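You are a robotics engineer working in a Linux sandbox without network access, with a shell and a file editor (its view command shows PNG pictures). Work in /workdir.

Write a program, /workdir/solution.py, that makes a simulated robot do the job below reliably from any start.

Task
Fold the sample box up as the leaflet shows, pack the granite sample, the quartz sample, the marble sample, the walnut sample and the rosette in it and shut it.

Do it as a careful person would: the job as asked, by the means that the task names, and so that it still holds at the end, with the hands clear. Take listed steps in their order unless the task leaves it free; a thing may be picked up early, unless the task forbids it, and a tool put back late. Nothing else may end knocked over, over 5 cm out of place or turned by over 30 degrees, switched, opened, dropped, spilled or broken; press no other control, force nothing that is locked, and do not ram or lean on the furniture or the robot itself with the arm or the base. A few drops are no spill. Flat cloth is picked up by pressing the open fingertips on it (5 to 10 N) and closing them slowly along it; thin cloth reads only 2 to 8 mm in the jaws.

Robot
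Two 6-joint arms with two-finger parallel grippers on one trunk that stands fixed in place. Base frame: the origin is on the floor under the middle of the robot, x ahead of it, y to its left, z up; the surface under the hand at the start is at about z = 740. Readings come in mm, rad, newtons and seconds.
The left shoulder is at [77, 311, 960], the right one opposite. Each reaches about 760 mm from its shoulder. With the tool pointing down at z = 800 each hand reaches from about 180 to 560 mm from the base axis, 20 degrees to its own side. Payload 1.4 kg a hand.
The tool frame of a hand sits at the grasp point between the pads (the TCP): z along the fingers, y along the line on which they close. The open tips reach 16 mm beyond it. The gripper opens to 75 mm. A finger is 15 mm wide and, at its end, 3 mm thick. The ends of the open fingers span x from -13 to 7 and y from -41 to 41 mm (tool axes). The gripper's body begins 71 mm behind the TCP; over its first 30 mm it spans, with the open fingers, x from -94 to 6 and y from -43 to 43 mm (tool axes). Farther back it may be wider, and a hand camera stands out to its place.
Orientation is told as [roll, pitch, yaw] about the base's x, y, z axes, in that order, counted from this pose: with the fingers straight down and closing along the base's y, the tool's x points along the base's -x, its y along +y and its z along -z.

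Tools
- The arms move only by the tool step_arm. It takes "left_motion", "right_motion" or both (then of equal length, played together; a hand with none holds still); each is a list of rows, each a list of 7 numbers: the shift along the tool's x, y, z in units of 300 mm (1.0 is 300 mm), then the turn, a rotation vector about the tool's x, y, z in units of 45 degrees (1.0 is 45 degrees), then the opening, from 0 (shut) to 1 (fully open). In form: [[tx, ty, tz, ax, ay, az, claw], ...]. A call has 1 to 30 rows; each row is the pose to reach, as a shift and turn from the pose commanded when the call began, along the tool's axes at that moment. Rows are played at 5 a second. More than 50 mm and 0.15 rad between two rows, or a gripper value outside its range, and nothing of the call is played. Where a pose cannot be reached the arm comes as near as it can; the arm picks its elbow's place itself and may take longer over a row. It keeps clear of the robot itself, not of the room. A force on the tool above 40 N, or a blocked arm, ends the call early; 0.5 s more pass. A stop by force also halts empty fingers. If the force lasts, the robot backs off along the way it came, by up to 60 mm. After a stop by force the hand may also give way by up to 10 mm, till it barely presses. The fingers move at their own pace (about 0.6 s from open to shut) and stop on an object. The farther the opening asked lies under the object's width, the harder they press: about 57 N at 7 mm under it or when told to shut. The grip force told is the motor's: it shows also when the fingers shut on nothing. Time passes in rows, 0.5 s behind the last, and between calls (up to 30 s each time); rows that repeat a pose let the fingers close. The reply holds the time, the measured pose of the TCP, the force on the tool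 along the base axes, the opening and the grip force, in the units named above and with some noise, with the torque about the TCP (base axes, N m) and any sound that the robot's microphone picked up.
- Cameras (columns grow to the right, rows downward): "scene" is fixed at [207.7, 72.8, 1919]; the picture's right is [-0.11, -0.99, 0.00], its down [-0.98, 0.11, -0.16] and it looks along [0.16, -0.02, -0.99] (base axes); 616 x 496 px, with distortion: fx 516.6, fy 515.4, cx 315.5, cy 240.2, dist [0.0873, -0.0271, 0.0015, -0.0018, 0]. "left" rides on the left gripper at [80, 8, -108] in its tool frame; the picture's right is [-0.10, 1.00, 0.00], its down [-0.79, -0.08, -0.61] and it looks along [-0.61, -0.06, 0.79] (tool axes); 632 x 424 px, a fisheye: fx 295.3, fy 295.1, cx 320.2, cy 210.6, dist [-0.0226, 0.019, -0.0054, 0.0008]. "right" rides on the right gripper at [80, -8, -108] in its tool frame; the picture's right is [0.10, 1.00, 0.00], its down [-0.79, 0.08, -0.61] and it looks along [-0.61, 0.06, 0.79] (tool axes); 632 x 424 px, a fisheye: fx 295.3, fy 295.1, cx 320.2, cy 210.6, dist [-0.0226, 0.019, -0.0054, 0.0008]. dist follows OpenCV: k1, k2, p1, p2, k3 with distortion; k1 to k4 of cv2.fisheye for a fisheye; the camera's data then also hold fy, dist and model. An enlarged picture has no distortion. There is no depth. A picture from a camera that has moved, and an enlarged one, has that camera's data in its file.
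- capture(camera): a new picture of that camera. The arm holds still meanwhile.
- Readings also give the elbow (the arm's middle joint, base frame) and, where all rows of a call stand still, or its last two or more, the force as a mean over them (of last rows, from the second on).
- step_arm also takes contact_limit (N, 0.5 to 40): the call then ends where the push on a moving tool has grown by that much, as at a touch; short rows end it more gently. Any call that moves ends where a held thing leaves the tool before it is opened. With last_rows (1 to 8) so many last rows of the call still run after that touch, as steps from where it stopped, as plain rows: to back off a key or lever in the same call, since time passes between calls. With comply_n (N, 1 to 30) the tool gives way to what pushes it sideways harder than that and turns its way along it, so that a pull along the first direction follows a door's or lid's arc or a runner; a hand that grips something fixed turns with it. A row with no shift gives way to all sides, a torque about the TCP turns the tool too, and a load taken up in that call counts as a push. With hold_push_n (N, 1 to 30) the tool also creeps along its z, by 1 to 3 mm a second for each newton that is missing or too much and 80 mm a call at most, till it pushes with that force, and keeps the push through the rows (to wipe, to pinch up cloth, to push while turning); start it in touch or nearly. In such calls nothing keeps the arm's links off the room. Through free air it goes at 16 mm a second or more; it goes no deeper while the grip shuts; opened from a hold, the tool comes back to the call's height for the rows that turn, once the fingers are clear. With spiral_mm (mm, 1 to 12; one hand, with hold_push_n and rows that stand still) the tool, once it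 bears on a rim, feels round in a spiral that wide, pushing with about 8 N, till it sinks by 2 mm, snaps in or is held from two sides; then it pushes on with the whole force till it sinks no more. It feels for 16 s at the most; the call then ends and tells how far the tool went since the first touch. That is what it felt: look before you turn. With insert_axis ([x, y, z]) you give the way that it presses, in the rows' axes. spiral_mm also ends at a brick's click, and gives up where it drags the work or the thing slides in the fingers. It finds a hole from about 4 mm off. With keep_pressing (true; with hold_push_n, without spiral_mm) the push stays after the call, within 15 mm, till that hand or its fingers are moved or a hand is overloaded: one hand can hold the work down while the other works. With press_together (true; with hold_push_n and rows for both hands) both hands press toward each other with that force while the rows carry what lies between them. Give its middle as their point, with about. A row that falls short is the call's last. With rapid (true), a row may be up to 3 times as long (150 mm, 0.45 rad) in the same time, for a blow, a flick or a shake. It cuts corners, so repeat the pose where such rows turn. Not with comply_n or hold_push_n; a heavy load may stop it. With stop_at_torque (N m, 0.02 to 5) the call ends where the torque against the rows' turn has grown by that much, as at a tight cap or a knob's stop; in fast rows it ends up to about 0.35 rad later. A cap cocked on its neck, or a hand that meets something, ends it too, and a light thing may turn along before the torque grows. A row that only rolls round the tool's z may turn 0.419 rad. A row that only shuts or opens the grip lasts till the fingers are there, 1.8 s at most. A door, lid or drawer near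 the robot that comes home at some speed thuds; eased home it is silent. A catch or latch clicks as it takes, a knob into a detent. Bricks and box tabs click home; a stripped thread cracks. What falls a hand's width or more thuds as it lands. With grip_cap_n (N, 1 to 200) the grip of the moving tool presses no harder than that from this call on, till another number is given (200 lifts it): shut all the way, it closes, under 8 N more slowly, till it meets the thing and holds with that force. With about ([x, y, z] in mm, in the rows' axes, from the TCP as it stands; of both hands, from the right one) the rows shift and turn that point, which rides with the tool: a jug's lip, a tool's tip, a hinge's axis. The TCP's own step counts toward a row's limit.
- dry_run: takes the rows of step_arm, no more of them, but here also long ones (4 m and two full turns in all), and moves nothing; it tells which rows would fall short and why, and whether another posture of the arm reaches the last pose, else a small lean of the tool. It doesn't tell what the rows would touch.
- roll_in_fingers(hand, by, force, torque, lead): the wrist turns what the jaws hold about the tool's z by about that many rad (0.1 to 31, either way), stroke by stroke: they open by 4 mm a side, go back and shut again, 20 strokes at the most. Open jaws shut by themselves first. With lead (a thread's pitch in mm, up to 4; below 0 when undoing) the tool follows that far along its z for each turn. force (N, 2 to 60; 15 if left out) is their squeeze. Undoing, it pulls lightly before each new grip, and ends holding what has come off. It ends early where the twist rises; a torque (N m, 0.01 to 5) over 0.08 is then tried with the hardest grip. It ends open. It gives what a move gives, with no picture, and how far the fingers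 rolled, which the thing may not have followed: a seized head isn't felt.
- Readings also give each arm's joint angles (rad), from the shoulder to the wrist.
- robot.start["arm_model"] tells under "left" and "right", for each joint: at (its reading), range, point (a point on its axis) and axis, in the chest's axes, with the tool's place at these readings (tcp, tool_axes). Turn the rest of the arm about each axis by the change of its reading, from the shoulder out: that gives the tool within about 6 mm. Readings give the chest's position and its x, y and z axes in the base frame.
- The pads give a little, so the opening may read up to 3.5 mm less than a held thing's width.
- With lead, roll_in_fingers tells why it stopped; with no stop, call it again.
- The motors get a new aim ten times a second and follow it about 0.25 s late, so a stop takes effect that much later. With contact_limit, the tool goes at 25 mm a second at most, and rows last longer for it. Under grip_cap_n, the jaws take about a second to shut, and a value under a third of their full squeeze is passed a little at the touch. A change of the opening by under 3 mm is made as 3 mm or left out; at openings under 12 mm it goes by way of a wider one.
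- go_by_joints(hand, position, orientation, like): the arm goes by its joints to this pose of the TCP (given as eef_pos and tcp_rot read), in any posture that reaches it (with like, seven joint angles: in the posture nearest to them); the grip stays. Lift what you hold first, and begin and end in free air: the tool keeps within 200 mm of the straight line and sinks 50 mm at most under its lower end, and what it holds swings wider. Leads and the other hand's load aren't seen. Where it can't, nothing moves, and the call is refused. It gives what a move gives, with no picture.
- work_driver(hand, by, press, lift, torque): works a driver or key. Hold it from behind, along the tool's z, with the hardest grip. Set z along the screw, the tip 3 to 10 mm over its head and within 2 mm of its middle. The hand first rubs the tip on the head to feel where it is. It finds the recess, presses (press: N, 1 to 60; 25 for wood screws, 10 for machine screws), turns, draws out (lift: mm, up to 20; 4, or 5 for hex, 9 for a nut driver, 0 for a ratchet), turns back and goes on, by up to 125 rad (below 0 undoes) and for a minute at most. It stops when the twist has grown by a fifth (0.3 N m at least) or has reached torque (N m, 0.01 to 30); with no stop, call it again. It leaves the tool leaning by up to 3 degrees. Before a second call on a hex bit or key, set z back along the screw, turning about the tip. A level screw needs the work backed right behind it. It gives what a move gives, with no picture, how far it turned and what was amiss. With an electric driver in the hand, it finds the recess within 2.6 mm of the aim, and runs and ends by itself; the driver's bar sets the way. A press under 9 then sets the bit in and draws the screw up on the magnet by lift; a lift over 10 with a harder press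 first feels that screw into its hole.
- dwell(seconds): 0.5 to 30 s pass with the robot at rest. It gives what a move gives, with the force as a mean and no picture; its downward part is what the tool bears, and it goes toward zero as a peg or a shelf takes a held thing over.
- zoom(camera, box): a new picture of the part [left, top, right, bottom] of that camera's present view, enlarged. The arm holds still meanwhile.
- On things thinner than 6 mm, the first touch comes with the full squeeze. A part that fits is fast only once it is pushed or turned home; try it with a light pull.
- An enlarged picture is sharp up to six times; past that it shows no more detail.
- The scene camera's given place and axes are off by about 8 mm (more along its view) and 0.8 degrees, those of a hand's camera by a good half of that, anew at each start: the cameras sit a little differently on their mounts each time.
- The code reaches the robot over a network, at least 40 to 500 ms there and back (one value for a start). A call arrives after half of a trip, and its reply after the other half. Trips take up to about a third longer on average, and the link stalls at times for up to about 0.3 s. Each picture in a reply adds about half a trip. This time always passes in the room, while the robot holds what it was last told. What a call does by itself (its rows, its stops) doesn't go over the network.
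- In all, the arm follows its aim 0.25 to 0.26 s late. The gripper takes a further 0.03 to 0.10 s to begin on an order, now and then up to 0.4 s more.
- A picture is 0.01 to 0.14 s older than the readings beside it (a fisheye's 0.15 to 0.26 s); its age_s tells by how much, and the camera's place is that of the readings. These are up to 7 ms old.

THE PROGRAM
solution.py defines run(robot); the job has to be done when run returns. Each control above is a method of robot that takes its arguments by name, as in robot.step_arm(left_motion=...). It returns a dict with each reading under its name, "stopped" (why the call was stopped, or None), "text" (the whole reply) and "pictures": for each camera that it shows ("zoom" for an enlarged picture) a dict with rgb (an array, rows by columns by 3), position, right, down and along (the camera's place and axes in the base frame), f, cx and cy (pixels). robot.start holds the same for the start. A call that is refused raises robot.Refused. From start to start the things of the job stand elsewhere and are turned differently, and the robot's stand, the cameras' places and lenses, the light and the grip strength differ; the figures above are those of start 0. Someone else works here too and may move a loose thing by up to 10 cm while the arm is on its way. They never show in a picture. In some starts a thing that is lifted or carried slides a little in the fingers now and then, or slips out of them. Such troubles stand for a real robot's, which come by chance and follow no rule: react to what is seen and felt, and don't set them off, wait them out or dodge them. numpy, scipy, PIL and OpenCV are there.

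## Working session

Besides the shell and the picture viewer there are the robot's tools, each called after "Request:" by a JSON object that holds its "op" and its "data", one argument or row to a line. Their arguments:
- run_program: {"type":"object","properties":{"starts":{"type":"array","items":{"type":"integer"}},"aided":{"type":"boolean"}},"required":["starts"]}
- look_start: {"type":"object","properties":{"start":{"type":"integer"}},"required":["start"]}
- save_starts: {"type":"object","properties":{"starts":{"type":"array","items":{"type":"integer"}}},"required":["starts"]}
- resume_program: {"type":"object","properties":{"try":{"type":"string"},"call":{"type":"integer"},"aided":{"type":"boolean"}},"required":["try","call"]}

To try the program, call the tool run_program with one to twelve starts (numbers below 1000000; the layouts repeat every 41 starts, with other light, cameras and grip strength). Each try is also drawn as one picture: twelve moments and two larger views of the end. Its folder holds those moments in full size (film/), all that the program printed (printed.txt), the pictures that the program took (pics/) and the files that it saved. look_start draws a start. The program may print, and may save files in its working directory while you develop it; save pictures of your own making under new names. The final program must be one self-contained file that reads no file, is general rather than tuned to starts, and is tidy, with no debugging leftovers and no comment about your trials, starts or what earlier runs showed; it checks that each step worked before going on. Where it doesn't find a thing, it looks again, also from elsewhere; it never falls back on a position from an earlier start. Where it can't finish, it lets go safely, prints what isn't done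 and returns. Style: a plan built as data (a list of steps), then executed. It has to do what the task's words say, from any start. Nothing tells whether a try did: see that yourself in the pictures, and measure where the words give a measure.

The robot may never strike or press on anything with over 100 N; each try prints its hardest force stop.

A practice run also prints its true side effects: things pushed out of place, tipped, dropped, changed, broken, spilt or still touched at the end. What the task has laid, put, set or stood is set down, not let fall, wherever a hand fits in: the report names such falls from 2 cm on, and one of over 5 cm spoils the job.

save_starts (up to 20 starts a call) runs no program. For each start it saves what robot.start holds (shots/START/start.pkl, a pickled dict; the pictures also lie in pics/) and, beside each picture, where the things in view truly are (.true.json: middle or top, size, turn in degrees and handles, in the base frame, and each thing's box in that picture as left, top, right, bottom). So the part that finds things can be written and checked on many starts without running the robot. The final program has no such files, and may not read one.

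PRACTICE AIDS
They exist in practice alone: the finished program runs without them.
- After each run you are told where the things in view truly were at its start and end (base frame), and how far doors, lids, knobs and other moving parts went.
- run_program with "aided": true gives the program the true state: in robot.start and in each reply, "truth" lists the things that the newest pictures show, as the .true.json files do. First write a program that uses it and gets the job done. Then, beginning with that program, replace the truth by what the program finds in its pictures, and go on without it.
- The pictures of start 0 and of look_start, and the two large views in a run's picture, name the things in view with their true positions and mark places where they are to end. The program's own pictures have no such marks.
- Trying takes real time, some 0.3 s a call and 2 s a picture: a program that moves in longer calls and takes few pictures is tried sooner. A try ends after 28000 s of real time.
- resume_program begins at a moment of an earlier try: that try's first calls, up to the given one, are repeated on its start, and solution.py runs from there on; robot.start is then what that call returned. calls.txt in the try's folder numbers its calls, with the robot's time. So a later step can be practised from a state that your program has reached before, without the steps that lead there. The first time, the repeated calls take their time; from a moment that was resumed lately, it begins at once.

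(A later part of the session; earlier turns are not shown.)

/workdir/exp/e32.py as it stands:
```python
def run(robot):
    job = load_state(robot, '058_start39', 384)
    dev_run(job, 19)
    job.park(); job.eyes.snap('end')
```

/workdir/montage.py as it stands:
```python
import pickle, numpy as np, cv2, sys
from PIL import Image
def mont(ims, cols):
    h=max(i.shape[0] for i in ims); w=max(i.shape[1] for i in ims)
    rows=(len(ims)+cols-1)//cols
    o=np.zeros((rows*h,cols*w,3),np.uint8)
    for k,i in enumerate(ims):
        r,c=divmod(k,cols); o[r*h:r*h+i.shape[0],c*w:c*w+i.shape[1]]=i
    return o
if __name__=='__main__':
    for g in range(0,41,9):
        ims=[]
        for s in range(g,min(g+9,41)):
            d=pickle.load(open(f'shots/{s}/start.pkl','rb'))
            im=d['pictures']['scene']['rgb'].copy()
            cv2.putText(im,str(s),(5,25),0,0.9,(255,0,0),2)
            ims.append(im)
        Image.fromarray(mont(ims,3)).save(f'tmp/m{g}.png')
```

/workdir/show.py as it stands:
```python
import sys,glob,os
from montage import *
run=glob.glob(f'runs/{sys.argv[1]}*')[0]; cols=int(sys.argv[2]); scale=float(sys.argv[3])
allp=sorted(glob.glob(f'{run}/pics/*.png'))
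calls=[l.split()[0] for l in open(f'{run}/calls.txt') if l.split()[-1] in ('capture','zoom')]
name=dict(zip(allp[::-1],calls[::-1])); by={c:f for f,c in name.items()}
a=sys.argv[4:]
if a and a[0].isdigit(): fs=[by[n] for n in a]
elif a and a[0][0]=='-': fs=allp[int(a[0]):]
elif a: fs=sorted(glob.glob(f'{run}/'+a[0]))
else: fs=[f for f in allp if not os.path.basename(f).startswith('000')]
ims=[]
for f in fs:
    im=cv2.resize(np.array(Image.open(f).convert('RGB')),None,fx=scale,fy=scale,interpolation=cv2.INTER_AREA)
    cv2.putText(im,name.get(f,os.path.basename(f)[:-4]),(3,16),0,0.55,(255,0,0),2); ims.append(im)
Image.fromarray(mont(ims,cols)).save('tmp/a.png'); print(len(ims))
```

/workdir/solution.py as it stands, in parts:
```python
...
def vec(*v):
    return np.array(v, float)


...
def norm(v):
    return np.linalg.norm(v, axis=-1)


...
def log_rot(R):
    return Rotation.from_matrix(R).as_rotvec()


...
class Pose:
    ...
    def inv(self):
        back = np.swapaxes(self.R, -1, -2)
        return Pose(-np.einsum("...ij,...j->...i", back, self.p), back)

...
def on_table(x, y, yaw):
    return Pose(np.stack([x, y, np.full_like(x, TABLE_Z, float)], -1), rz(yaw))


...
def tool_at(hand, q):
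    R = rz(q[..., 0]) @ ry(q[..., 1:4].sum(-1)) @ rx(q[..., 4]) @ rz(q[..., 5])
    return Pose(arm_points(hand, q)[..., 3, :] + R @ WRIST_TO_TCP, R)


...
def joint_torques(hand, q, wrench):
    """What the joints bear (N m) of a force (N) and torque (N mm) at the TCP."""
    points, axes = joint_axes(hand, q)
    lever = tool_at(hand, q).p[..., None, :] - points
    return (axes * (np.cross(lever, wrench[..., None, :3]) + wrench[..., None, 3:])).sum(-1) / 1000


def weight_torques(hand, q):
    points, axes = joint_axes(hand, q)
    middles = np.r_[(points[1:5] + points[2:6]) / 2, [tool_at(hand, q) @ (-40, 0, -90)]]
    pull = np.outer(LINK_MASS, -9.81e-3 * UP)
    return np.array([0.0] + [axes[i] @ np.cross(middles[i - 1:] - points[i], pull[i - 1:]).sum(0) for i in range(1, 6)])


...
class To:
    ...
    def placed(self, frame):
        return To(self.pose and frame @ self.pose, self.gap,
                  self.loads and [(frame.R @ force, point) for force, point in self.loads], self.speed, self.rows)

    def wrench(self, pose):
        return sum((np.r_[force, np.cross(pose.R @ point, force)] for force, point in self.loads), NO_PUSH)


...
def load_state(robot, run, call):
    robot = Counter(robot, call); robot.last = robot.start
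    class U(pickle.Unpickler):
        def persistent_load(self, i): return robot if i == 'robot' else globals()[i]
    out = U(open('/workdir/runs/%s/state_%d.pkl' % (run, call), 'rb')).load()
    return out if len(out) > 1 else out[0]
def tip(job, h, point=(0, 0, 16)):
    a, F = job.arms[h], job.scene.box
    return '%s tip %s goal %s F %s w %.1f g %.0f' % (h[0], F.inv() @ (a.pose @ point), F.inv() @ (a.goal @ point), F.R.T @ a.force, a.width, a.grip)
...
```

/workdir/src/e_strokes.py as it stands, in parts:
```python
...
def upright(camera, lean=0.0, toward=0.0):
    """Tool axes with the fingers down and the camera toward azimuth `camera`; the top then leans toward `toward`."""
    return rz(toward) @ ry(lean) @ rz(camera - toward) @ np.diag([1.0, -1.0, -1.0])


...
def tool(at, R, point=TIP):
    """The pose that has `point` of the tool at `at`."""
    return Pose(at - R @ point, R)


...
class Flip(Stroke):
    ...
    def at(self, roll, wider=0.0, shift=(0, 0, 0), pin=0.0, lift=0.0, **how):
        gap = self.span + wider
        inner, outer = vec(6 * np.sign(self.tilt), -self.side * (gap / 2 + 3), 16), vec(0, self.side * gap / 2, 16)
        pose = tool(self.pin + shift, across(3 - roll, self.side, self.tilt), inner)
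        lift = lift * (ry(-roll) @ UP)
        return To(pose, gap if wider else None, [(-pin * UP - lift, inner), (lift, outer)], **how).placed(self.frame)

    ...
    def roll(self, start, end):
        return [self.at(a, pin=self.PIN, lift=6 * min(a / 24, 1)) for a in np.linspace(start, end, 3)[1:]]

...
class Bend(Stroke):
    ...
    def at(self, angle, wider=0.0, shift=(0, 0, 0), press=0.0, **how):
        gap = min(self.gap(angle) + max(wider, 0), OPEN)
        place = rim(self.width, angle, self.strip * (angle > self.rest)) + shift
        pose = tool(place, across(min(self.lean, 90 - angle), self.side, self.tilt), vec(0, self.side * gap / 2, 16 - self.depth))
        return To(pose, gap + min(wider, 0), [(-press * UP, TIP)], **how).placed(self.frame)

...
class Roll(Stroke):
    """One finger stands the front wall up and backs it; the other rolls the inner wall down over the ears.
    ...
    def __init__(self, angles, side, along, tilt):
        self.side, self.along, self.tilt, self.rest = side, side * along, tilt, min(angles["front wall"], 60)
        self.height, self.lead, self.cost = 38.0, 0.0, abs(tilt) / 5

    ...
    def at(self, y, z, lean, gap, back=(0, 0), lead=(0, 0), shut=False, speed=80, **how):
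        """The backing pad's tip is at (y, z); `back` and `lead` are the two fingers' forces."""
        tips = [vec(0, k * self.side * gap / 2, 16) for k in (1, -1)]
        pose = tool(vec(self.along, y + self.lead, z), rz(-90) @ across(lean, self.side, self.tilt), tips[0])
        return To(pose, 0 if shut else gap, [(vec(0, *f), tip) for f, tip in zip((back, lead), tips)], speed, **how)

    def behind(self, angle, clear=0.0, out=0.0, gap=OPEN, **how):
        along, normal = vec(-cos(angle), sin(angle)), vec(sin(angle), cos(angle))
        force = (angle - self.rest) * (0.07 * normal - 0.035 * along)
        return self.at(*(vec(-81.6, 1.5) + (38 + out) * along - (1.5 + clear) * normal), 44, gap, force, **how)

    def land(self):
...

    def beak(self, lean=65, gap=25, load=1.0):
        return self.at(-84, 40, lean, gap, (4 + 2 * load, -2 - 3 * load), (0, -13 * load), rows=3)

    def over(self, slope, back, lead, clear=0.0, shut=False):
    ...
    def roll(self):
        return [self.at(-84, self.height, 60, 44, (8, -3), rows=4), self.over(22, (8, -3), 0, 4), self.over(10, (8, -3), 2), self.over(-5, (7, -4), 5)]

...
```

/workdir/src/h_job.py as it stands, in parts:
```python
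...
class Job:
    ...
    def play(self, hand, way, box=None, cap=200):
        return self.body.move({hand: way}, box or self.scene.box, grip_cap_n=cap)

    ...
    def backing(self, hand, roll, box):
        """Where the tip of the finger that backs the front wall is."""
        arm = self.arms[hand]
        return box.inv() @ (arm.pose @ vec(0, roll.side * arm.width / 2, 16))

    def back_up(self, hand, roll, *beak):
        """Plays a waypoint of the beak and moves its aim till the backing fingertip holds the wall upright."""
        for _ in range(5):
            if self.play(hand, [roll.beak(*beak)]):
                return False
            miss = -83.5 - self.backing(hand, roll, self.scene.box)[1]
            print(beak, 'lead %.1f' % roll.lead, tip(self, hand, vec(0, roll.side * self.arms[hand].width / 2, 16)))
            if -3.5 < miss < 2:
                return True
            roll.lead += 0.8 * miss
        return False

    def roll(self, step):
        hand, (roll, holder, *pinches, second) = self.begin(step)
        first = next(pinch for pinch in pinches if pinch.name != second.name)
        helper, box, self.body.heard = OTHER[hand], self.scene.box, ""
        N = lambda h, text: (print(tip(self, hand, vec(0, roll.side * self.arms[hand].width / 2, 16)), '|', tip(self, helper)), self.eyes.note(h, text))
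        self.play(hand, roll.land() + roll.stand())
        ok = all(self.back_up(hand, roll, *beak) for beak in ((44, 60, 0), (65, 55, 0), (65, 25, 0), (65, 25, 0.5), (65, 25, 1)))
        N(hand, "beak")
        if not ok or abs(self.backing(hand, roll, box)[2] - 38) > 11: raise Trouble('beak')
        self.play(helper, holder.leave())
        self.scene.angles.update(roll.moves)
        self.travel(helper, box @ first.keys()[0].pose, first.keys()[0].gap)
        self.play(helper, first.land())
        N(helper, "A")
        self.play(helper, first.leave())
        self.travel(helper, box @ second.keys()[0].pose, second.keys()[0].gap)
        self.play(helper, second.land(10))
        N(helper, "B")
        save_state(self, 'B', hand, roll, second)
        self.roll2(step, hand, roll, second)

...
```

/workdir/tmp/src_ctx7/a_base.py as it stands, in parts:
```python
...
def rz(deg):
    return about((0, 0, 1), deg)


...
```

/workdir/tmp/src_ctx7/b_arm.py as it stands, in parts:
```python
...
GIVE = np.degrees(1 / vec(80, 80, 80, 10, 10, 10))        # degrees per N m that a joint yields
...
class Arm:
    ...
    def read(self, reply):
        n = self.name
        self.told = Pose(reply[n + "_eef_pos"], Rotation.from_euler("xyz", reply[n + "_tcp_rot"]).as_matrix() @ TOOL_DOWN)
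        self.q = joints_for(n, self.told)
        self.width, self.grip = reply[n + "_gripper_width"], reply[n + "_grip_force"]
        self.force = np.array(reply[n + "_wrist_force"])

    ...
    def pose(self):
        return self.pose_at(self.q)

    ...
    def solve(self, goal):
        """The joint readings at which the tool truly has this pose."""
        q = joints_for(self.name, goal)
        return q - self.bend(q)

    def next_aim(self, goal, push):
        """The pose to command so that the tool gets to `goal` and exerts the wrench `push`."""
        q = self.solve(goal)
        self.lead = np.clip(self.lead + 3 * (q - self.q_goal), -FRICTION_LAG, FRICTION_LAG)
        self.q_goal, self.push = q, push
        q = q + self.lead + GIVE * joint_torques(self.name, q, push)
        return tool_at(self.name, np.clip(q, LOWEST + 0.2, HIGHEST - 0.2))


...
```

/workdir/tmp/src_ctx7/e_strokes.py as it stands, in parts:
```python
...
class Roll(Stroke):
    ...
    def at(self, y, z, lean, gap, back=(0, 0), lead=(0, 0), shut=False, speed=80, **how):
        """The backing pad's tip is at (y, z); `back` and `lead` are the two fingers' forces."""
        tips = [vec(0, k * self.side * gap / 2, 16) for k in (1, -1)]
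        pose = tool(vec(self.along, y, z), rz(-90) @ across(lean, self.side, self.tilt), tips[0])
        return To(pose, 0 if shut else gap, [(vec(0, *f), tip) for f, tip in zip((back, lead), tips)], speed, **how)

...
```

```bash
cd /workdir && sed -n 1,200p src/a_base.py
```

```text
from itertools import groupby, product

import numpy as np
import cv2
from scipy import ndimage
from scipy.optimize import least_squares
from scipy.sparse import csgraph, csr_matrix
from scipy.spatial.transform import Rotation

HANDS = ("left", "right")
OTHER = {"left": "right", "right": "left"}
TABLE_Z = 740.0
UP = np.array([0.0, 0.0, 1.0])
TOOL_DOWN = np.diag([-1.0, 1.0, -1.0])


class Trouble(Exception):
    """A step did not work."""


# ---------------------------------------------------------------- geometry

def vec(*v):
    return np.array(v, float)


def unit(v):
    v = np.asarray(v, float)
    return v / np.linalg.norm(v, axis=-1, keepdims=True)


def norm(v):
    return np.linalg.norm(v, axis=-1)


def sin(deg):
    return np.sin(np.radians(deg))


def cos(deg):
    return np.cos(np.radians(deg))


def wrap(deg, period=360.0):
    return (deg + period / 2) % period - period / 2


def rot(v):
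    """Rotation matrix of a rotation vector."""
    return cv2.Rodrigues(np.asarray(v, float))[0]


def log_rot(R):
    return Rotation.from_matrix(R).as_rotvec()


def about(axis, deg):
    """Rotation matrices about a unit axis, for one angle or an array of them."""
    K = np.cross(np.eye(3), axis)
    deg = np.asarray(deg, float)[..., None, None]
    return np.eye(3) + sin(deg) * K + (1 - cos(deg)) * (K @ K)


def rx(deg):
    return about((1, 0, 0), deg)


def ry(deg):
    return about((0, 1, 0), deg)


def rz(deg):
    return about((0, 0, 1), deg)


class Pose:
    """A place and a set of axes, or an array of them. `a @ b` chains poses, `a @ points` maps points."""

    def __init__(self, p=(0, 0, 0), R=None):
        self.p = np.array(p, float)
        self.R = np.eye(3) if R is None else np.array(R, float)

    @staticmethod
    def stack(poses):
        return Pose([a.p for a in poses], [a.R for a in poses])

    def __getitem__(self, index):
        return Pose(self.p[index], self.R[index])

    def __matmul__(self, other):
        if isinstance(other, Pose):
            return Pose(self @ other.p, self.R @ other.R)
        if self.R.ndim == 2:
            return np.asarray(other, float) @ self.R.T + self.p
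        return np.einsum("...ij,...j->...i", self.R, np.asarray(other, float)) + self.p

    def spread(self, points):
        """All points mapped by each pose."""
        return points @ np.swapaxes(self.R, -1, -2) + self.p[..., None, :]

    def inv(self):
        back = np.swapaxes(self.R, -1, -2)
        return Pose(-np.einsum("...ij,...j->...i", back, self.p), back)

    def shifted(self, d):
        return Pose(self.p + d, self.R)

    def towards(self, other, t):
        return Pose(self.p + t * (other.p - self.p), rot(t * log_rot(other.R @ self.R.T)) @ self.R)

    def yaw(self):
        return np.degrees(np.arctan2(self.R[..., 1, 0], self.R[..., 0, 0]))


def turn_about(point, R):
    point = np.asarray(point, float)
    return Pose(point - R @ point, R)


def on_table(x, y, yaw):
    return Pose(np.stack([x, y, np.full_like(x, TABLE_Z, float)], -1), rz(yaw))


def nudge(pose, x):
    return pose @ Pose(x[:3], rot(x[3:6]))


# -------------------------------------------------------------- kinematics
# Joints, in degrees and alike for both arms: azimuth, shoulder, elbow, wrist pitch, wrist swing, roll.

SHOULDER = {"left": vec(60, 300, 960), "right": vec(60, -300, 960)}
SHOULDER_OUT, UPPER_ARM, FOREARM, WRIST_LINK = 20.0, 264.0, np.hypot(245, 60), 74.0
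FOREARM_KINK = np.degrees(np.arctan2(60, 245))
WRIST_TO_TCP = vec(44, 0, 166.3)
LOWEST = vec(-145, -88, FOREARM_KINK + 12, -88, -88, -118)
HIGHEST = vec(145, 118, 175, 88, 88, 118)
LINK_MASS = vec(1.47, 0.98, 0.47, 0.40, 0.70)


def arm_points(hand, q):
    """The shoulder, the elbow and the two joints of the wrist."""
    pitch = np.cumsum(q[..., 1:4], -1) - (0, FOREARM_KINK, 0)
    links = vec(UPPER_ARM, FOREARM, WRIST_LINK)
    start = np.zeros_like(q[..., :1])
    out = SHOULDER_OUT + np.concatenate([start, np.cumsum(links * sin(pitch), -1)], -1)
    high = np.concatenate([start, np.cumsum(links * cos(pitch), -1)], -1)
    return SHOULDER[hand] + np.stack([out * cos(q[..., :1]), out * sin(q[..., :1]), high], -1)


def tool_at(hand, q):
    R = rz(q[..., 0]) @ ry(q[..., 1:4].sum(-1)) @ rx(q[..., 4]) @ rz(q[..., 5])
    return Pose(arm_points(hand, q)[..., 3, :] + R @ WRIST_TO_TCP, R)


def joints_for(hand, pose):
    """The joints for a pose; where it is too far, the elbow comes out below its range."""
    w = pose.p - pose.R @ WRIST_TO_TCP - SHOULDER[hand]
    azimuth = np.degrees(np.arctan2(w[..., 1], w[..., 0]))
    R = rz(-azimuth) @ pose.R
    swing = -np.degrees(np.arcsin(np.clip(R[..., 1, 2], -1, 1)))
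    pitch = np.degrees(np.arctan2(R[..., 0, 2], R[..., 2, 2])) % 360
    across = R[..., 0, :] * cos(pitch)[..., None] - R[..., 2, :] * sin(pitch)[..., None]
    roll = np.degrees(np.arctan2(-across[..., 1], across[..., 0]))
    out = norm(w[..., :2]) - SHOULDER_OUT - WRIST_LINK * sin(pitch)
    high = w[..., 2] - WRIST_LINK * cos(pitch)
    c = (out ** 2 + high ** 2 - UPPER_ARM ** 2 - FOREARM ** 2) / (2 * UPPER_ARM * FOREARM)
    bend = np.degrees(np.arccos(np.clip(c, -1, 1)))
    shoulder = np.degrees(np.arctan2(out, high) - np.arctan2(FOREARM * sin(bend), UPPER_ARM + FOREARM * cos(bend)))
    elbow = bend + FOREARM_KINK
    return np.stack([azimuth, shoulder, elbow - 60 * np.maximum(c - 1, 0), pitch - shoulder - elbow, swing, roll], -1)


def joint_room(q):
    """How far (degrees) the nearest joint is from the end of its range."""
    return np.minimum(q - LOWEST, HIGHEST - q).min(-1)


def joint_axes(hand, q):
    """A point on each joint's axis, and the axis."""
    points, R = arm_points(hand, q), rz(q[..., 0]) @ ry(q[..., 1:4].sum(-1))
    points = points[..., [0, 0, 1, 2, 3, 3], :]
    points[..., 0, :] = SHOULDER[hand]
    level = R[..., 1]
    return points, np.stack([UP + 0 * level, level, level, level, R[..., 0], (R @ rx(q[..., 4]))[..., 2]], -2)


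def joint_torques(hand, q, wrench):
    """What the joints bear (N m) of a force (N) and torque (N mm) at the TCP."""
    points, axes = joint_axes(hand, q)
    lever = tool_at(hand, q).p[..., None, :] - points
    return (axes * (np.cross(lever, wrench[..., None, :3]) + wrench[..., None, 3:])).sum(-1) / 1000


def weight_torques(hand, q):
    points, axes = joint_axes(hand, q)
    middles = np.r_[(points[1:5] + points[2:6]) / 2, [tool_at(hand, q) @ (-40, 0, -90)]]
    pull = np.outer(LINK_MASS, -9.81e-3 * UP)
    return np.array([0.0] + [axes[i] @ np.cross(middles[i - 1:] - points[i], pull[i - 1:]).sum(0) for i in range(1, 6)])
```

```bash
cd /workdir && python3 - <<'E'
p='src/b_arm.py'; s=open(p).read()
s=s.replace("""    def next_aim(self, goal, push):
""","""    def stiffness(self, point):
        \"\"\"The force (N) that a point of the tool exerts for each mm that it is kept from its aim.\"\"\"
        torques = joint_torques(self.name, self.q, np.c_[np.eye(3), np.cross(self.pose.R @ point, np.eye(3))])
        return np.linalg.inv(1000 * torques * np.radians(GIVE) @ torques.T)

    def next_aim(self, goal, push):
""")
open(p,'w').write(s)
p='src/e_strokes.py'; s=open(p).read()
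s=s.replace("self.height, self.lead, self.cost = 38.0, 0.0, abs(tilt) / 5","self.height, self.more, self.cost = 38.0, np.zeros(2), abs(tilt) / 5")
s=s.replace("y + self.lead, z)","y, z)")
s=s.replace("for f, tip in zip((back, lead), tips)]","for f, tip in zip((back + self.more, lead), tips)]")
open(p,'w').write(s)
p='src/h_job.py'; s=open(p).read()
a=s.index("    def back_up("); b=s.index("    def roll(self, step):")
s=s[:a]+'''    def back_up(self, hand, roll, lean, gap, load):
        """Plays a waypoint of the beak and changes its push till the backing fingertip holds the wall upright."""
        arm, box = self.arms[hand], self.scene.box
        for _ in range(5):
            if self.play(hand, [roll.beak(lean, gap, load)]):
                return False
            miss = (vec(0, -83.5, 40) - self.backing(hand, roll, box))[1:] * (1, not load)
            print(lean, gap, load, 'more', roll.more, tip(self, hand, vec(0, roll.side * self.arms[hand].width / 2, 16)))
            if -3.5 < miss[0] < 2 and abs(miss[1]) < 4:
                return True
            stiffness = (box.R.T @ arm.stiffness(vec(0, roll.side * gap / 2, 16)) @ box.R)[1:, 1:]
            roll.more += 0.8 * (stiffness @ miss) * (1, not load)
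        return False

'''+s[b:]
open(p,'w').write(s)
E
./mk.sh exp/e32.py && python3 - <<'E'
import sys; sys.path.insert(0,'/workdir'); sys.path.insert(0,'/workdir/tmp')
from solution import *
import solution as S
class R: start=None; Refused=Exception
job=load_state(R,'058_start39',384)
box=on_table(441,-126,220)
r=Roll(job.scene.angles,-1,50,0)
for side in (1,-1):
  r=Roll(job.scene.angles,side,50,0)
  for lean,gap in ((44,60),(65,25)):
    a=job.arms['left']; a.q=a.solve(box@r.beak(lean,gap,0).pose)
    print(side,lean,a.q); print(np.round(box.R.T@a.stiffness(vec(0,side*gap/2,16))@box.R,2).tolist())
E
```

```text
1 44 [-48.6  34.2 119.2 -19.4   2.4 -89.1]
[[0.19, 0.16, -0.15], [0.16, 0.76, -0.65], [-0.15, -0.65, 0.7]]
1 65 [-48.3  45.1 136.2 -68.4   3.1 -89.5]
[[0.22, 0.28, -0.15], [0.28, 1.44, -0.76], [-0.15, -0.76, 0.51]]
-1 44 [-46.8  34.3 119.  -19.3   3.7  92.2]
[[0.19, -0.16, 0.16], [-0.16, 0.79, -0.68], [0.16, -0.68, 0.73]]
-1 65 [-46.2  45.1 136.  -68.2   5.   91.4]
[[0.21, -0.28, 0.16], [-0.28, 1.52, -0.81], [0.16, -0.81, 0.54]]
```

```bash
cd /workdir && python3 - <<'E'
p='src/b_arm.py'; s=open(p).read()
a=s.index("    def stiffness("); b=s.index("    def next_aim(")
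s=s[:a]+s[b:]
open(p,'w').write(s)
p='src/e_strokes.py'; s=open(p).read()
s=s.replace("self.height, self.more, self.cost = 38.0, np.zeros(2), abs(tilt) / 5","self.height, self.lead, self.cost = 38.0, 0.0, abs(tilt) / 5")
s=s.replace("pose = tool(vec(self.along, y, z), rz(-90)","pose = tool(vec(self.along, y + self.lead, z), rz(-90)")
s=s.replace("zip((back + self.more, lead), tips)]","zip((back, lead), tips)]")
s=s.replace("""        force = (angle - self.rest) * (0.07 * normal - 0.035 * along)
        return self.at(*(vec(-81.6, 1.5) + (38 + out) * along - (1.5 + clear) * normal), 44, gap, force, **how)
""","""        force = 0.08 * (angle - self.rest) * normal
        return self.at(*(vec(-81.6, 1.5) + (38 + out) * along - (1.5 + clear) * normal), 65, gap, force, **how)
""")
s=s.replace("""    def beak(self, lean=65, gap=25, load=1.0):
        return self.at(-84, 40, lean, gap, (4 + 2 * load, -2 - 3 * load), (0, -13 * load), rows=3)
""","""    def beak(self, gap=25, load=1.0):
        return self.at(-84, 40, 65, gap, (4 + 2 * load, -5 * load), (0, -12 * load), rows=3)
""")
open(p,'w').write(s)
p='src/h_job.py'; s=open(p).read()
a=s.index("    def back_up("); b=s.index("    def roll(self, step):")
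s=s[:a]+'''    def back_up(self, hand, roll, gap, load):
        """Plays a waypoint of the beak and moves its aim till the backing fingertip holds the wall upright."""
        for _ in range(4):
            if self.play(hand, [roll.beak(gap, load)]):
                return False
            miss = -83.5 - self.backing(hand, roll, self.scene.box)[1]
            print(gap, load, 'lead', roll.lead, tip(self, hand, vec(0, roll.side * self.arms[hand].width / 2, 16)))
            if -3 < miss < 2:
                return True
            roll.lead += 0.8 * miss
        return False

'''+s[b:]
s=s.replace("((44, 60, 0), (65, 55, 0), (65, 25, 0), (65, 25, 0.5), (65, 25, 1))","((70, 0), (25, 0), (25, 1))")
open(p,'w').write(s)
E
./mk.sh exp/e32.py
```

```text
(no output)
```

Request:
{"op": "resume_program", "data": {
  "try": "058_start39",
  "call": 384,
  "aided": true
}}

```text
start 39: the program crashed; ended at 969 s after 19 calls; force stops 0; side effects: sample box inner is still touched; picture: runs/062_start39/film.png
truly, at the start (base frame, mm): sample box middle [420.0, -113.0, 741.0], turned -165.0 degrees; granite sample middle [377.0, 186.0, 750.0], turned 70.0 degrees; sample box inside top [420.0, -114.0, 743.0], turned -165.0 degrees; quartz sample middle [477.0, 130.0, 750.0], turned -102.0 degrees; marble sample middle [259.0, 308.0, 750.0], turned 135.0 degrees; walnut sample middle [607.0, 226.0, 749.0], turned -94.0 degrees; rosette middle [506.0, 245.0, 750.0], turned -142.0 degrees; sample box right front ear middle [275.0, -39.0, 741.0], turned to -0.0 degrees (shut 90.0, open 0.0); sample box inner wall middle [378.0, 47.0, 741.0], turned to -0.0 degrees (shut 90.0, open 0.0); sample box right side middle [301.0, -143.0, 741.0],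 turned to 0.0 degrees (shut 90.0, open 0.0); sample box front wall middle [393.0, -9.0, 741.0], turned to -0.0 degrees (shut 90.0, open 0.0); sample box wall top middle [386.0, 19.0, 741.0], turned to -0.0 degrees (shut 90.0, open 0.0); sample box left front ear middle [511.0, 22.0, 741.0], turned to -0.0 degrees (shut 90.0, open 0.0); sample box right back ear middle [328.0, -246.0, 741.0], turned to 0.0 degrees (shut 90.0, open 0.0); sample box back wall middle [447.0, -216.0, 741.0], turned to -0.0 degrees (shut 90.0, open 0.0); sample box left side middle [538.0, -82.0, 741.0], turned to 0.0 degrees (shut 90.0, open 0.0)
truly, at the end (base frame, mm): sample box middle [402.0, -183.0, 741.0], turned -162.0 degrees; sample box inside top [402.0, -185.0, 743.0], turned -162.0 degrees; quartz sample middle [477.0, 130.0, 750.0], turned -102.0 degrees; walnut sample middle [607.0, 226.0, 749.0], turned -94.0 degrees; rosette middle [506.0, 245.0, 750.0], turned -142.0 degrees; sample box wall top middle [366.0, -75.0, 786.0], turned to 0.4 degrees (shut 90.0, open 0.0); sample box inner wall middle [369.0, -84.0, 811.0], turned to 62.6 degrees (shut 90.0, open 0.0); sample box left front ear middle [453.0, -74.0, 777.0], turned to 70.3 degrees (shut 90.0, open 0.0); sample box front wall middle [371.0, -91.0, 762.0], turned to 54.2 degrees (shut 90.0, open 0.0); sample box left side middle [504.0, -149.0, 765.0], turned to 63.9 degrees (shut 90.0, open 0.0); sample box left back ear middle [508.0, -239.0, 776.0], turned to 73.1 degrees (shut 90.0, open 0.0); sample box back wall middle [433.0, -277.0, 760.0], turned to 46.6 degrees (shut 90.0, open 0.0); sample box right front ear middle [295.0, -125.0, 777.0], turned to 70.4 degrees (shut 90.0, open 0.0); sample box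 right side middle [299.0, -217.0, 765.0], turned to 64.1 degrees (shut 90.0, open 0.0); sample box right back ear middle [350.0, -291.0, 776.0], turned to 73.2 degrees (shut 90.0, open 0.0); sample box lid middle [455.0, -345.0, 834.0], turned to -0.7 degrees (shut 90.0, open 0.0)
truly, parts that move: sample box right front ear turns from 90 (shut) to 0 (open) degrees: -0 at the start, -0 to 102 on the way, 70.4 at the end; sample box inner wall turns from 90 (shut) to 0 (open) degrees: -0 at the start, -0 to 62.6 on the way, 62.6 at the end; sample box right side turns from 90 (shut) to 0 (open) degrees: 0 at the start, 0 to 64.1 on the way, 64.1 at the end; sample box front wall turns from 90 (shut) to 0 (open) degrees: -0 at the start, -0 to 92.8 on the way, 54.2 at the end; sample box wall top turns from 90 (shut) to 0 (open) degrees: -0 at the start, -1.2 to 0.4 on the way, 0.4 at the end; sample box left front ear turns from 90 (shut) to 0 (open) degrees: -0 at the start, -0 to 102.1 on the way, 70.3 at the end; sample box right back ear turns from 90 (shut) to 0 (open) degrees: 0 at the start, 0 to 73.4 on the way, 73.2 at the end; sample box back wall turns from 90 (shut) to 0 (open) degrees: -0 at the start, -0 to 52.2 on the way, 46.6 at the end
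[state 384 t=907] before step 19 roll the inner wall in
70 0 lead 0.0 l tip [-51.8 -84.6  37.2] goal [-50.  -84.5  39. ] F [ 0.2 -6.1  1.1] w 72.2 g 1
25 0 lead 0.0 l tip [-53.1 -80.   45.8] goal [-50.  -84.1  39.8] F [ 0.  -3.1  3. ] w 25.4 g 0
25 0 lead -2.839829130782687 l tip [-52.6 -81.6  46.4] goal [-50.  -87.   39.8] F [-0.2 -2.2  0.9] w 25.4 g 0
  <402 step_arm: stopped in row 6 (left hand): the arm was blocked (hand on something outsid | >
l tip [-54.3 -79.8  49.6] goal [-54.3 -79.8  49.6] F [ 0.6 -0.9  0.9] w 25.4 g 0 | r tip [-47.9  16.9   5.7] goal [-47.9  16.9   5.7] F [ 0.4 -0.4  0.6] w 0.0 g 40
#403 left beak: box [401, -182, 741] y198 t0 IW=62 LFE=71 FW=56 LS=64 LBE=73 BW=47 RFE=72 RS=64
Traceback (most recent call last):
  File "solution.py", line 1683, in run
    dev_run(job, 19)
    ~~~~~~~^^^^^^^^^
  File "solution.py", line 1677, in dev_run
    step.do(job, step)
    ~~~~~~~^^^^^^^^^^^
  File "solution.py", line 1460, in roll
    if not ok or abs(self.backing(hand, roll, box)[2] - 38) > 11: raise Trouble('beak')
                                                                  ^^^^^^^^^^^^^^^^^^^^^
<run_path>.Trouble: beak
```

```bash
cd /workdir && ls runs/062_start39 runs/062_start39/pics | head -40 && tail -6 runs/062_start39/calls.txt | cut -c1-600; grep -rh "blocked" runs/*/calls.txt runs/*/printed.txt | cut -c1-330 | sort | uniq -c | sort -rn | head -12
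```

```text
runs/062_start39:
calls.txt
film
film.png
look_387.pkl
look_391.pkl
look_394.pkl
look_397.pkl
pics
printed.txt
solution.py
state_384.pkl

runs/062_start39/pics:
442_right.json
442_right.png
445_left.json
445_left.png
449_left.json
449_left.png
452_right.json
452_right.png
456_left.json
456_left.png
462_zoom.json
462_zoom.png
398 963.2 s step_arm
399 964.4 s step_arm
400 965.6 s step_arm
401 966.9 s step_arm
402 969.2 s step_arm
403 969.3 s zoom
      1   <76 step_arm: stopped in row 8 (left hand): the arm was blocked (hand on something outside); the commanded pose is now the measured one | stops so far: 3 / stopped in row 8 (left hand): the arm was blocked (hand on something outside); the commanded pose is now the measured one>
      1   <75 step_arm: stopped in row 8 (left hand): the arm was blocked (hand on something outside); the commanded pose is now the measured one | stops so far: 2 / stopped in row 8 (left hand): the arm was blocked (hand on something outside); the commanded pose is now the measured one>
      1   <74 step_arm: stopped in row 4 (left hand): the arm was blocked (hand on something outside); the commanded pose is now the measured one | stops so far: 1 / stopped in row 4 (left hand): the arm was blocked (hand on something outside); the commanded pose is now the measured one>
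      1   <420 step_arm: stopped in row 8 (left hand): the arm was blocked (hand on something outside); the commanded pose is now the measured one | stopped in row 8 (left hand): the arm was blocked (hand on something outside); the commanded pose is now the measured one>
      1   <416 step_arm: stopped in row 8 (left hand): the arm was blocked (hand on something outside); the commanded pose is now the measured one | stopped in row 8 (left hand): the arm was blocked (hand on something outside); the commanded pose is now the measured one>
      1   <414 step_arm: stopped in row 4 (left hand): the arm was blocked (hand on something outside); the commanded pose is now the measured one | stopped in row 4 (left hand): the arm was blocked (hand on something outside); the commanded pose is now the measured one>
      1   <404 step_arm: stopped in row 10 (left hand): the arm was blocked (hand on something outside); the commanded pose is now the measured one | stopped in row 10 (left hand): the arm was blocked (hand on something outside); the commanded pose is now the measured one>
      1   <402 step_arm: stopped in row 6 (left hand): the arm was blocked (hand on something outsid | >
      1   <399 step_arm: stopped in row 20 (left hand): the arm was blocked (hand on something outside); the commanded pose is now the measured one | stopped in row 20 (left hand): the arm was blocked (hand on something outside); the commanded pose is now the measured one>
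      1   <299 step_arm: stopped in row 4 (right hand): the arm was blocked (hand on something outside); the commanded pose is now the measured one | stopped in row 4 (right hand): the arm was blocked (hand on something outside); the commanded pose is now the measured one>
      1   <257 step_arm: stopped in row 4 (right hand): the arm was blocked (hand on something outside); the commanded pose is now the measured one | stops so far: 1 / stopped in row 4 (right hand): the arm was blocked (hand on something outside); the commanded pose is now the measured one>
      1   <107 step_arm: stopped in row 4 (right hand): the arm was blocked (hand on something outside); the commanded pose is now the measured one | stopped in row 4 (right hand): the arm was blocked (hand on something outside); the commanded pose is now the measured one>
```

```bash
cd /workdir && cat exp/e33.py && cut -c1-200 runs/059_start39/printed.txt | tail -40; grep -l blocked runs/*/printed.txt
```

```text
def run(robot):
    job = load_state(robot, '054_start39', 43)
    body, B = job.body, job.scene.box
    h = 'right'; arm = job.arms[h]
    def P(note, stop):
        d = arm.told.inv() @ last[0]
        print(note, 'STOP' if stop else 'ok', 'off %.0f mm %.2f rad' % (norm(d.p), norm(log_rot(d.R))), 'F', arm.force, 'tip', B.inv() @ (arm.pose @ TIP))
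    last = [None]
    for lean in (60, 35):
        hold = max((Hold((0, 0), c + t, lean, t) for t in range(0, 360, 30) for c in (90, -90)), key=lambda s: job.scene.arm_room(h, job.scene.aims(h, B @ s.at(0).pose, s.at(0, 15).placed(B).wrench(B @ s.at(0).pose))) + job.scene.arm_room(h, joints_for(h, B @ s.at(0).pose)))
        print('lean', lean, joints_for(h, B @ hold.at(0).pose))
        def go(note, way):
            to = [t for t in way if t.loads][-1].placed(B); q = arm.solve(to.pose)
            last[0] = tool_at(h, q + GIVE * joint_torques(h, q, to.wrench(to.pose)))
            stop = job.play(h, way); P(note, stop); return stop
        def reset():
            job.play(h, [hold.at(-1), hold.at(40)]); job.travel(h, B @ hold.at(30).pose, 0); job.play(h, [hold.at(8), hold.at(-1, speed=50)])
        job.travel(h, B @ hold.at(85).pose, 0)
        for tail in (0, 3):
            reset()
            for n in (10, 16, 22, 28, 34):
                if go('step %d tail %d' % (n, tail), [hold.at(-1, n, rows=3)] + [To(rows=tail)] * (tail > 0)): break
        for rows, tail in ((6, 0), (6, 3), (25, 0), (25, 3)):
            reset(); go('ramp %d tail %d' % (rows, tail), [hold.at(-1, 28, rows=rows)] + [To(rows=tail)] * (tail > 0))
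        reset(); job.play(h, [hold.at(80)])
lean 60 [  4.7  49.5 120.4 -20.1 -54.7  35.5]
step 10 tail 0 ok off 41 mm 0.15 rad F [ 0.1  1.2 10.2] tip [-0.6 -1.7 -0. ]
step 16 tail 0 ok off 67 mm 0.25 rad F [ 0.2  0.5 14.5] tip [-0.2 -1.  -1.2]
step 22 tail 0 ok off 92 mm 0.34 rad F [ 1.5  1.3 20. ] tip [ 2.4 -2.  -3.1]
step 28 tail 0 ok off 117 mm 0.43 rad F [ 2.4  0.9 25.5] tip [ 3.7 -1.5 -4.7]
step 34 tail 0 ok off 140 mm 0.52 rad F [ 1.   1.2 30. ] tip [ 6.  -1.8 -8.8]
step 10 tail 3 ok off 40 mm 0.15 rad F [0.1 1.6 9.3] tip [ 1.6 -0.9  0.3]
step 16 tail 3 ok off 66 mm 0.24 rad F [-0.2  0.7 13.8] tip [ 2.2 -0.7 -1.1]
step 22 tail 3 ok off 92 mm 0.34 rad F [ 0.1  0.  20.5] tip [ 3.1 -1.2 -2.5]
step 28 tail 3 ok off 116 mm 0.43 rad F [-0.1  1.5 25.5] tip [ 6.  -0.7 -4.5]
step 34 tail 3 ok off 138 mm 0.52 rad F [-0.8  0.9 30.6] tip [ 8.6 -1.6 -9. ]
ramp 6 tail 0 ok off 116 mm 0.42 rad F [-3.1  0.  27.7] tip [ 5.3  0.1 -4.4]
ramp 6 tail 3 ok off 117 mm 0.43 rad F [-1.1  0.3 27.2] tip [ 4.5 -1.1 -4.5]
ramp 25 tail 0 ok off 117 mm 0.43 rad F [-1.8  1.3 25.3] tip [ 3.3 -1.9 -4.7]
ramp 25 tail 3 ok off 116 mm 0.43 rad F [ 0.1  1.2 25.8] tip [ 5.  -1.4 -4.5]
lean 35 [ 12.4  41.8 111.7   8.7 -30.6  32.2]
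step 10 tail 0 ok off 38 mm 0.13 rad F [ 0.2  1.  10. ] tip [ 1.4  1.  -0.1]
step 16 tail 0 ok off 63 mm 0.21 rad F [ 1.5  0.3 15.5] tip [ 2.   0.8 -1.1]
step 22 tail 0 ok off 86 mm 0.28 rad F [ 1.2  0.3 18.8] tip [ 3.8 -0.2 -2.3]
step 28 tail 0 ok off 108 mm 0.36 rad F [-1.5  0.  26.1] tip [ 7.   0.5 -4.5]
step 34 tail 0 ok off 128 mm 0.44 rad F [ 1.5  0.3 30.9] tip [ 9.6  1.  -8.5]
step 10 tail 3 ok off 38 mm 0.13 rad F [-0.3 -0.3 10.5] tip [ 2.4 -1.5  0. ]
step 16 tail 3 ok off 62 mm 0.21 rad F [-0.7  0.5 15.6] tip [ 3.3 -0.5 -1.1]
step 22 tail 3 ok off 86 mm 0.29 rad F [ 0.3  0.  22.4] tip [ 4.5 -0.8 -2.3]
step 28 tail 3 ok off 108 mm 0.36 rad F [ 1.6 -0.7 26.5] tip [ 7.9 -1.2 -4.2]
step 34 tail 3 ok off 127 mm 0.44 rad F [ 1.8  0.4 31.6] tip [10.5 -0.3 -8.7]
ramp 6 tail 0 ok off 108 mm 0.36 rad F [-2.2 -0.2 26.3] tip [ 7.4 -1.8 -4.5]
ramp 6 tail 3 ok off 109 mm 0.37 rad F [-0.2  0.8 25.7] tip [ 6.5 -1.1 -4.1]
ramp 25 tail 0 ok off 109 mm 0.37 rad F [ 1.7 -0.3 25. ] tip [ 6.3 -1.6 -4.2]
ramp 25 tail 3 ok off 108 mm 0.36 rad F [ 0.9  0.6 25.9] tip [ 7.2 -0.8 -4.1]
runs/029_start39/printed.txt
runs/049_start39/printed.txt
runs/050_start39/printed.txt
runs/054_start39/printed.txt
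runs/058_start39/printed.txt
runs/062_start39/printed.txt
```

```bash
cd /workdir && grep -n -B8 -A2 "blocked" runs/054_start39/printed.txt | cut -c1-210 | tail -34; python3 show.py 062_start39 2 0.8 403 397
```

```text
5-#56 right {'right side': 16}: box [418, -113, 742] y195 t0 RS=10
6-#66 right {'right side': 16}: box [416, -113, 742] y195 t0 RS=18
7-[state 66 t=-1] before step 1 fold the right side up
8-#72 right {'right side': 70}: box [417, -112, 742] y195 t0 RS=71
9-[state 72 t=-1] before step 2 fold the left side up
10-#85 right {'left side': 16}: box [357, -181, 742] y195 t0 LS=3 RS=70
11-#93 right {'left side': 16}: box [356, -182, 742] y195 t0 LS=5 RS=70
12-#101 right {'left side': 16}: box [357, -182, 742] y195 t0 LS=13 RS=70
13:  <107 step_arm: stopped in row 4 (right hand): the arm was blocked (hand on something outside); the commanded pose is now the measured one | stopped in row 4 (right hand): the arm was blocked (hand on somet
14-#109 right {'left side': 16}: box [356, -181, 742] y195 t0 LS=20 RS=70
15-[state 109 t=-1] before step 3 fold the left side up
2
```

```bash
cd /workdir && for r in 029 049 050 058; do echo == $r; grep -n -B2 -A1 "blocked" runs/${r}_start39/printed.txt | cut -c1-150 | head -20; done; python3 - <<'E'
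import sys; sys.path.insert(0,'/workdir')
from solution import *
class R: start=None; Refused=Exception
job=load_state(R,'058_start39',384)
box=on_table(441,-126,220)
a=job.arms['left']
for side in (1,-1):
  r=Roll(job.scene.angles,side,50,0)
  to=r.beak(25,1).placed(box); q=a.solve(to.pose); dq=GIVE*joint_torques('left',q,to.wrench(to.pose))
  d=tool_at('left',q).inv()@tool_at('left',q+dq)
  print(q,dq,norm(d.p),norm(log_rot(d.R)), box.inv()@tool_at('left',q+dq).p, weight_torques('left',q), joint_torques('left',q,to.wrench(to.pose)))
E
```

```text
== 029
20-#71 left hover: box [424, -107, 742] y-166 t0 LS=1 RS=72
21-set l tip [22.4 -1.6 -6.3] goal [26.2 -5.1  3.2] F [ 2.2 -1.9 21.5] w 47.0 g 16 off 5.3
22:  <74 step_arm: stopped in row 4 (left hand): the arm was blocked (hand on something outside); the commanded pose is now the measured one | stops s
23:  <75 step_arm: stopped in row 8 (left hand): the arm was blocked (hand on something outside); the commanded pose is now the measured one | stops s
24:  <76 step_arm: stopped in row 8 (left hand): the arm was blocked (hand on something outside); the commanded pose is now the measured one | stops s
25-#77 top w 0.0: box [422, -105, 742] y-166 t0 RS=72
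== 049
20-set r tip [20.6 -2.1 -4.3] goal [22.4  0.   0.5] F [ 2.9 -0.4 18.3] w 44.3 g 16 off -1.4
21-    17 r tip [16.7 -2.1  0.9] goal [19.5  0.   9.2] F [ 4.3 -0.7 17.5] w 40.0 g 15 give [ 0.   7.9  4.3  4.7 -6.   1.5]
22:  <257 step_arm: stopped in row 4 (right hand): the arm was blocked (hand on something outside); the commanded pose is now the measured one | stops
23-    34 r tip [19.5 -6.4 12.9] goal [19.5 -6.4 12.9] F [-0.7 -0.3  1.5] w 33.7 g 0 give [0. 0. 0. 0. 0. 0.]
== 050
6-set r tip [33.8 -1.6 -2.4] goal [22.2  0.   0.5] F [ 0.  -1.6 20.8] w 0.0 g 42 off 42.5
7-    17 r tip [29.6 -4.  -2.9] goal [23.1  0.   8.2] F [ 4.   2.2 10.5] w 0.0 g 42 give [-0.   5.9  3.4  5.1  5.1 -1.4]
8:  <299 step_arm: stopped in row 4 (right hand): the arm was blocked (hand on something outside); the commanded pose is now the measured one | stoppe
9-    34 r tip [18.3 -4.3  7.1] goal [18.3 -4.3  7.1] F [1.  1.2 0.9] w 0.0 g 42 give [0. 0. 0. 0. 0. 0.]
== 058
4-l tip [-38.  -73.4  53.3] goal [-36.  -83.3  43.3] F [ 0.5 -5.7  1.1] w 56.3 g 20 | r tip [-42.5  38.8  -0.8] goal [-45.6  37.4   4.7] F [-0.9  0.7 
5-#398 left stand: box [439, -127, 741] y205 t0 IW=43 WT=-6 LFE=106 LBE=73 BW=52 FW=97 LS=63 RFE=106 RBE=73
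6:  <399 step_arm: stopped in row 20 (left hand): the arm was blocked (hand on something outside); the commanded pose is now the measured one | stoppe
7-l tip [-33.8 -80.   47.3] goal [-33.8 -80.   47.3] F [ 1.  -4.6  2.4] w 23.5 g 0 | r tip [-46.3  36.1   4.4] goal [-45.6  37.4   4.7] F [-0.6  0.3  
8-#400 left beak: box [449, -157, 741] y203 t0 WT=-3 IW=66 FW=56 LS=66 LFE=73 LBE=73 BW=49 RFE=73 RBE=73
9:  <404 step_arm: stopped in row 10 (left hand): the arm was blocked (hand on something outside); the commanded pose is now the measured one | stoppe
10-l tip [ -20.7 -103.2    7.6] goal [ -20.7 -103.2    7.6] F [ 0.2 -1.7  2.7] w 23.5 g 0 | r tip [-130.     1.2   99.4] goal [-94.1  -0.   28.4] F [-
--
17-l tip [-16.  -94.2  -0.2] goal [-36.  -83.2  20.7] F [  2.5 -10.1  16.8] w 36.5 g 0 | r tip [59.1  2.9 46.2] goal [94.1 -4.1 28.9] F [0.1 0.  0.7] 
18-#413 left rolled: box [455, -174, 741] y203 t0 WT=-3 FW=45 IW=65 RFE=65 RS=66 LFE=65 RBE=73 BW=48 LS=66
19:  <414 step_arm: stopped in row 4 (left hand): the arm was blocked (hand on something outside); the commanded pose is now the measured one | stoppe
20-l tip [-20.7 -87.4   7.3] goal [-20.7 -87.4   7.3] F [-0.6  1.8 -2.2] w 29.9 g 0 | r tip [59.3  2.5 46.4] goal [94.1 -4.1 28.9] F [0.  0.1 0.1] w 0
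21-#415 left rolled: box [457, -177, 741] y202 t0 WT=-3 FW=45 IW=65 RFE=65 RS=66 LFE=65 RBE=73 BW=48 LS=66
22:  <416 step_arm: stopped in row 8 (left hand): the arm was blocked (hand on something outside); the commanded pose is now the measured one | stoppe
23-l tip [-14.7 -96.5   1.2] goal [-17.3 -88.9   5.4] F [-0.9  0.7  0.9] w 0.0 g 17 | r tip [322.4 239.4 187.2] goal [335.2 237.2 204. ] F [ 0.6 -0.4 
24-#419 left squeezed: box [457, -177, 741] y202 t0 WT=-3 FW=45 IW=65 LFE=65 RFE=65 LS=66 RS=66 RW=63 LBE=73
25:  <420 step_arm: stopped in row 8 (left hand): the arm was blocked (hand on something outside); the commanded pose is now the measured one | stoppe
26-l tip [-16.5 -92.    2.5] goal [-16.5 -92.    2.5] F [-0.2  1.   0.3] w 0.0 g 18 | r tip [321.9 239.4 187.1] goal [335.2 237.2 204. ] F [ 0.2 -0.1 
[-48.3  45.1 136.2 -68.4   3.1 -89.5] [ 0.2  5.1  2.  19.1 -3.5  3.3] 137.92948432471448 0.4633858099047287 [  47.3 -168.3  -45.8] [ 0.   8.5  2.5  1.4 -0.   0. ] [ 0.2  7.1  2.8  3.3 -0.6  0.6]
[-46.2  45.1 136.  -68.2   5.   91.4] [-0.3  5.1  2.1 19.7  2.4 -3.4] 143.42423769535014 0.4807368603540887 [ -29.2 -170.1  -50.2] [ 0.   8.5  2.5  1.4 -0.  -0. ] [-0.4  7.2  2.9  3.4  0.4 -0.6]
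```

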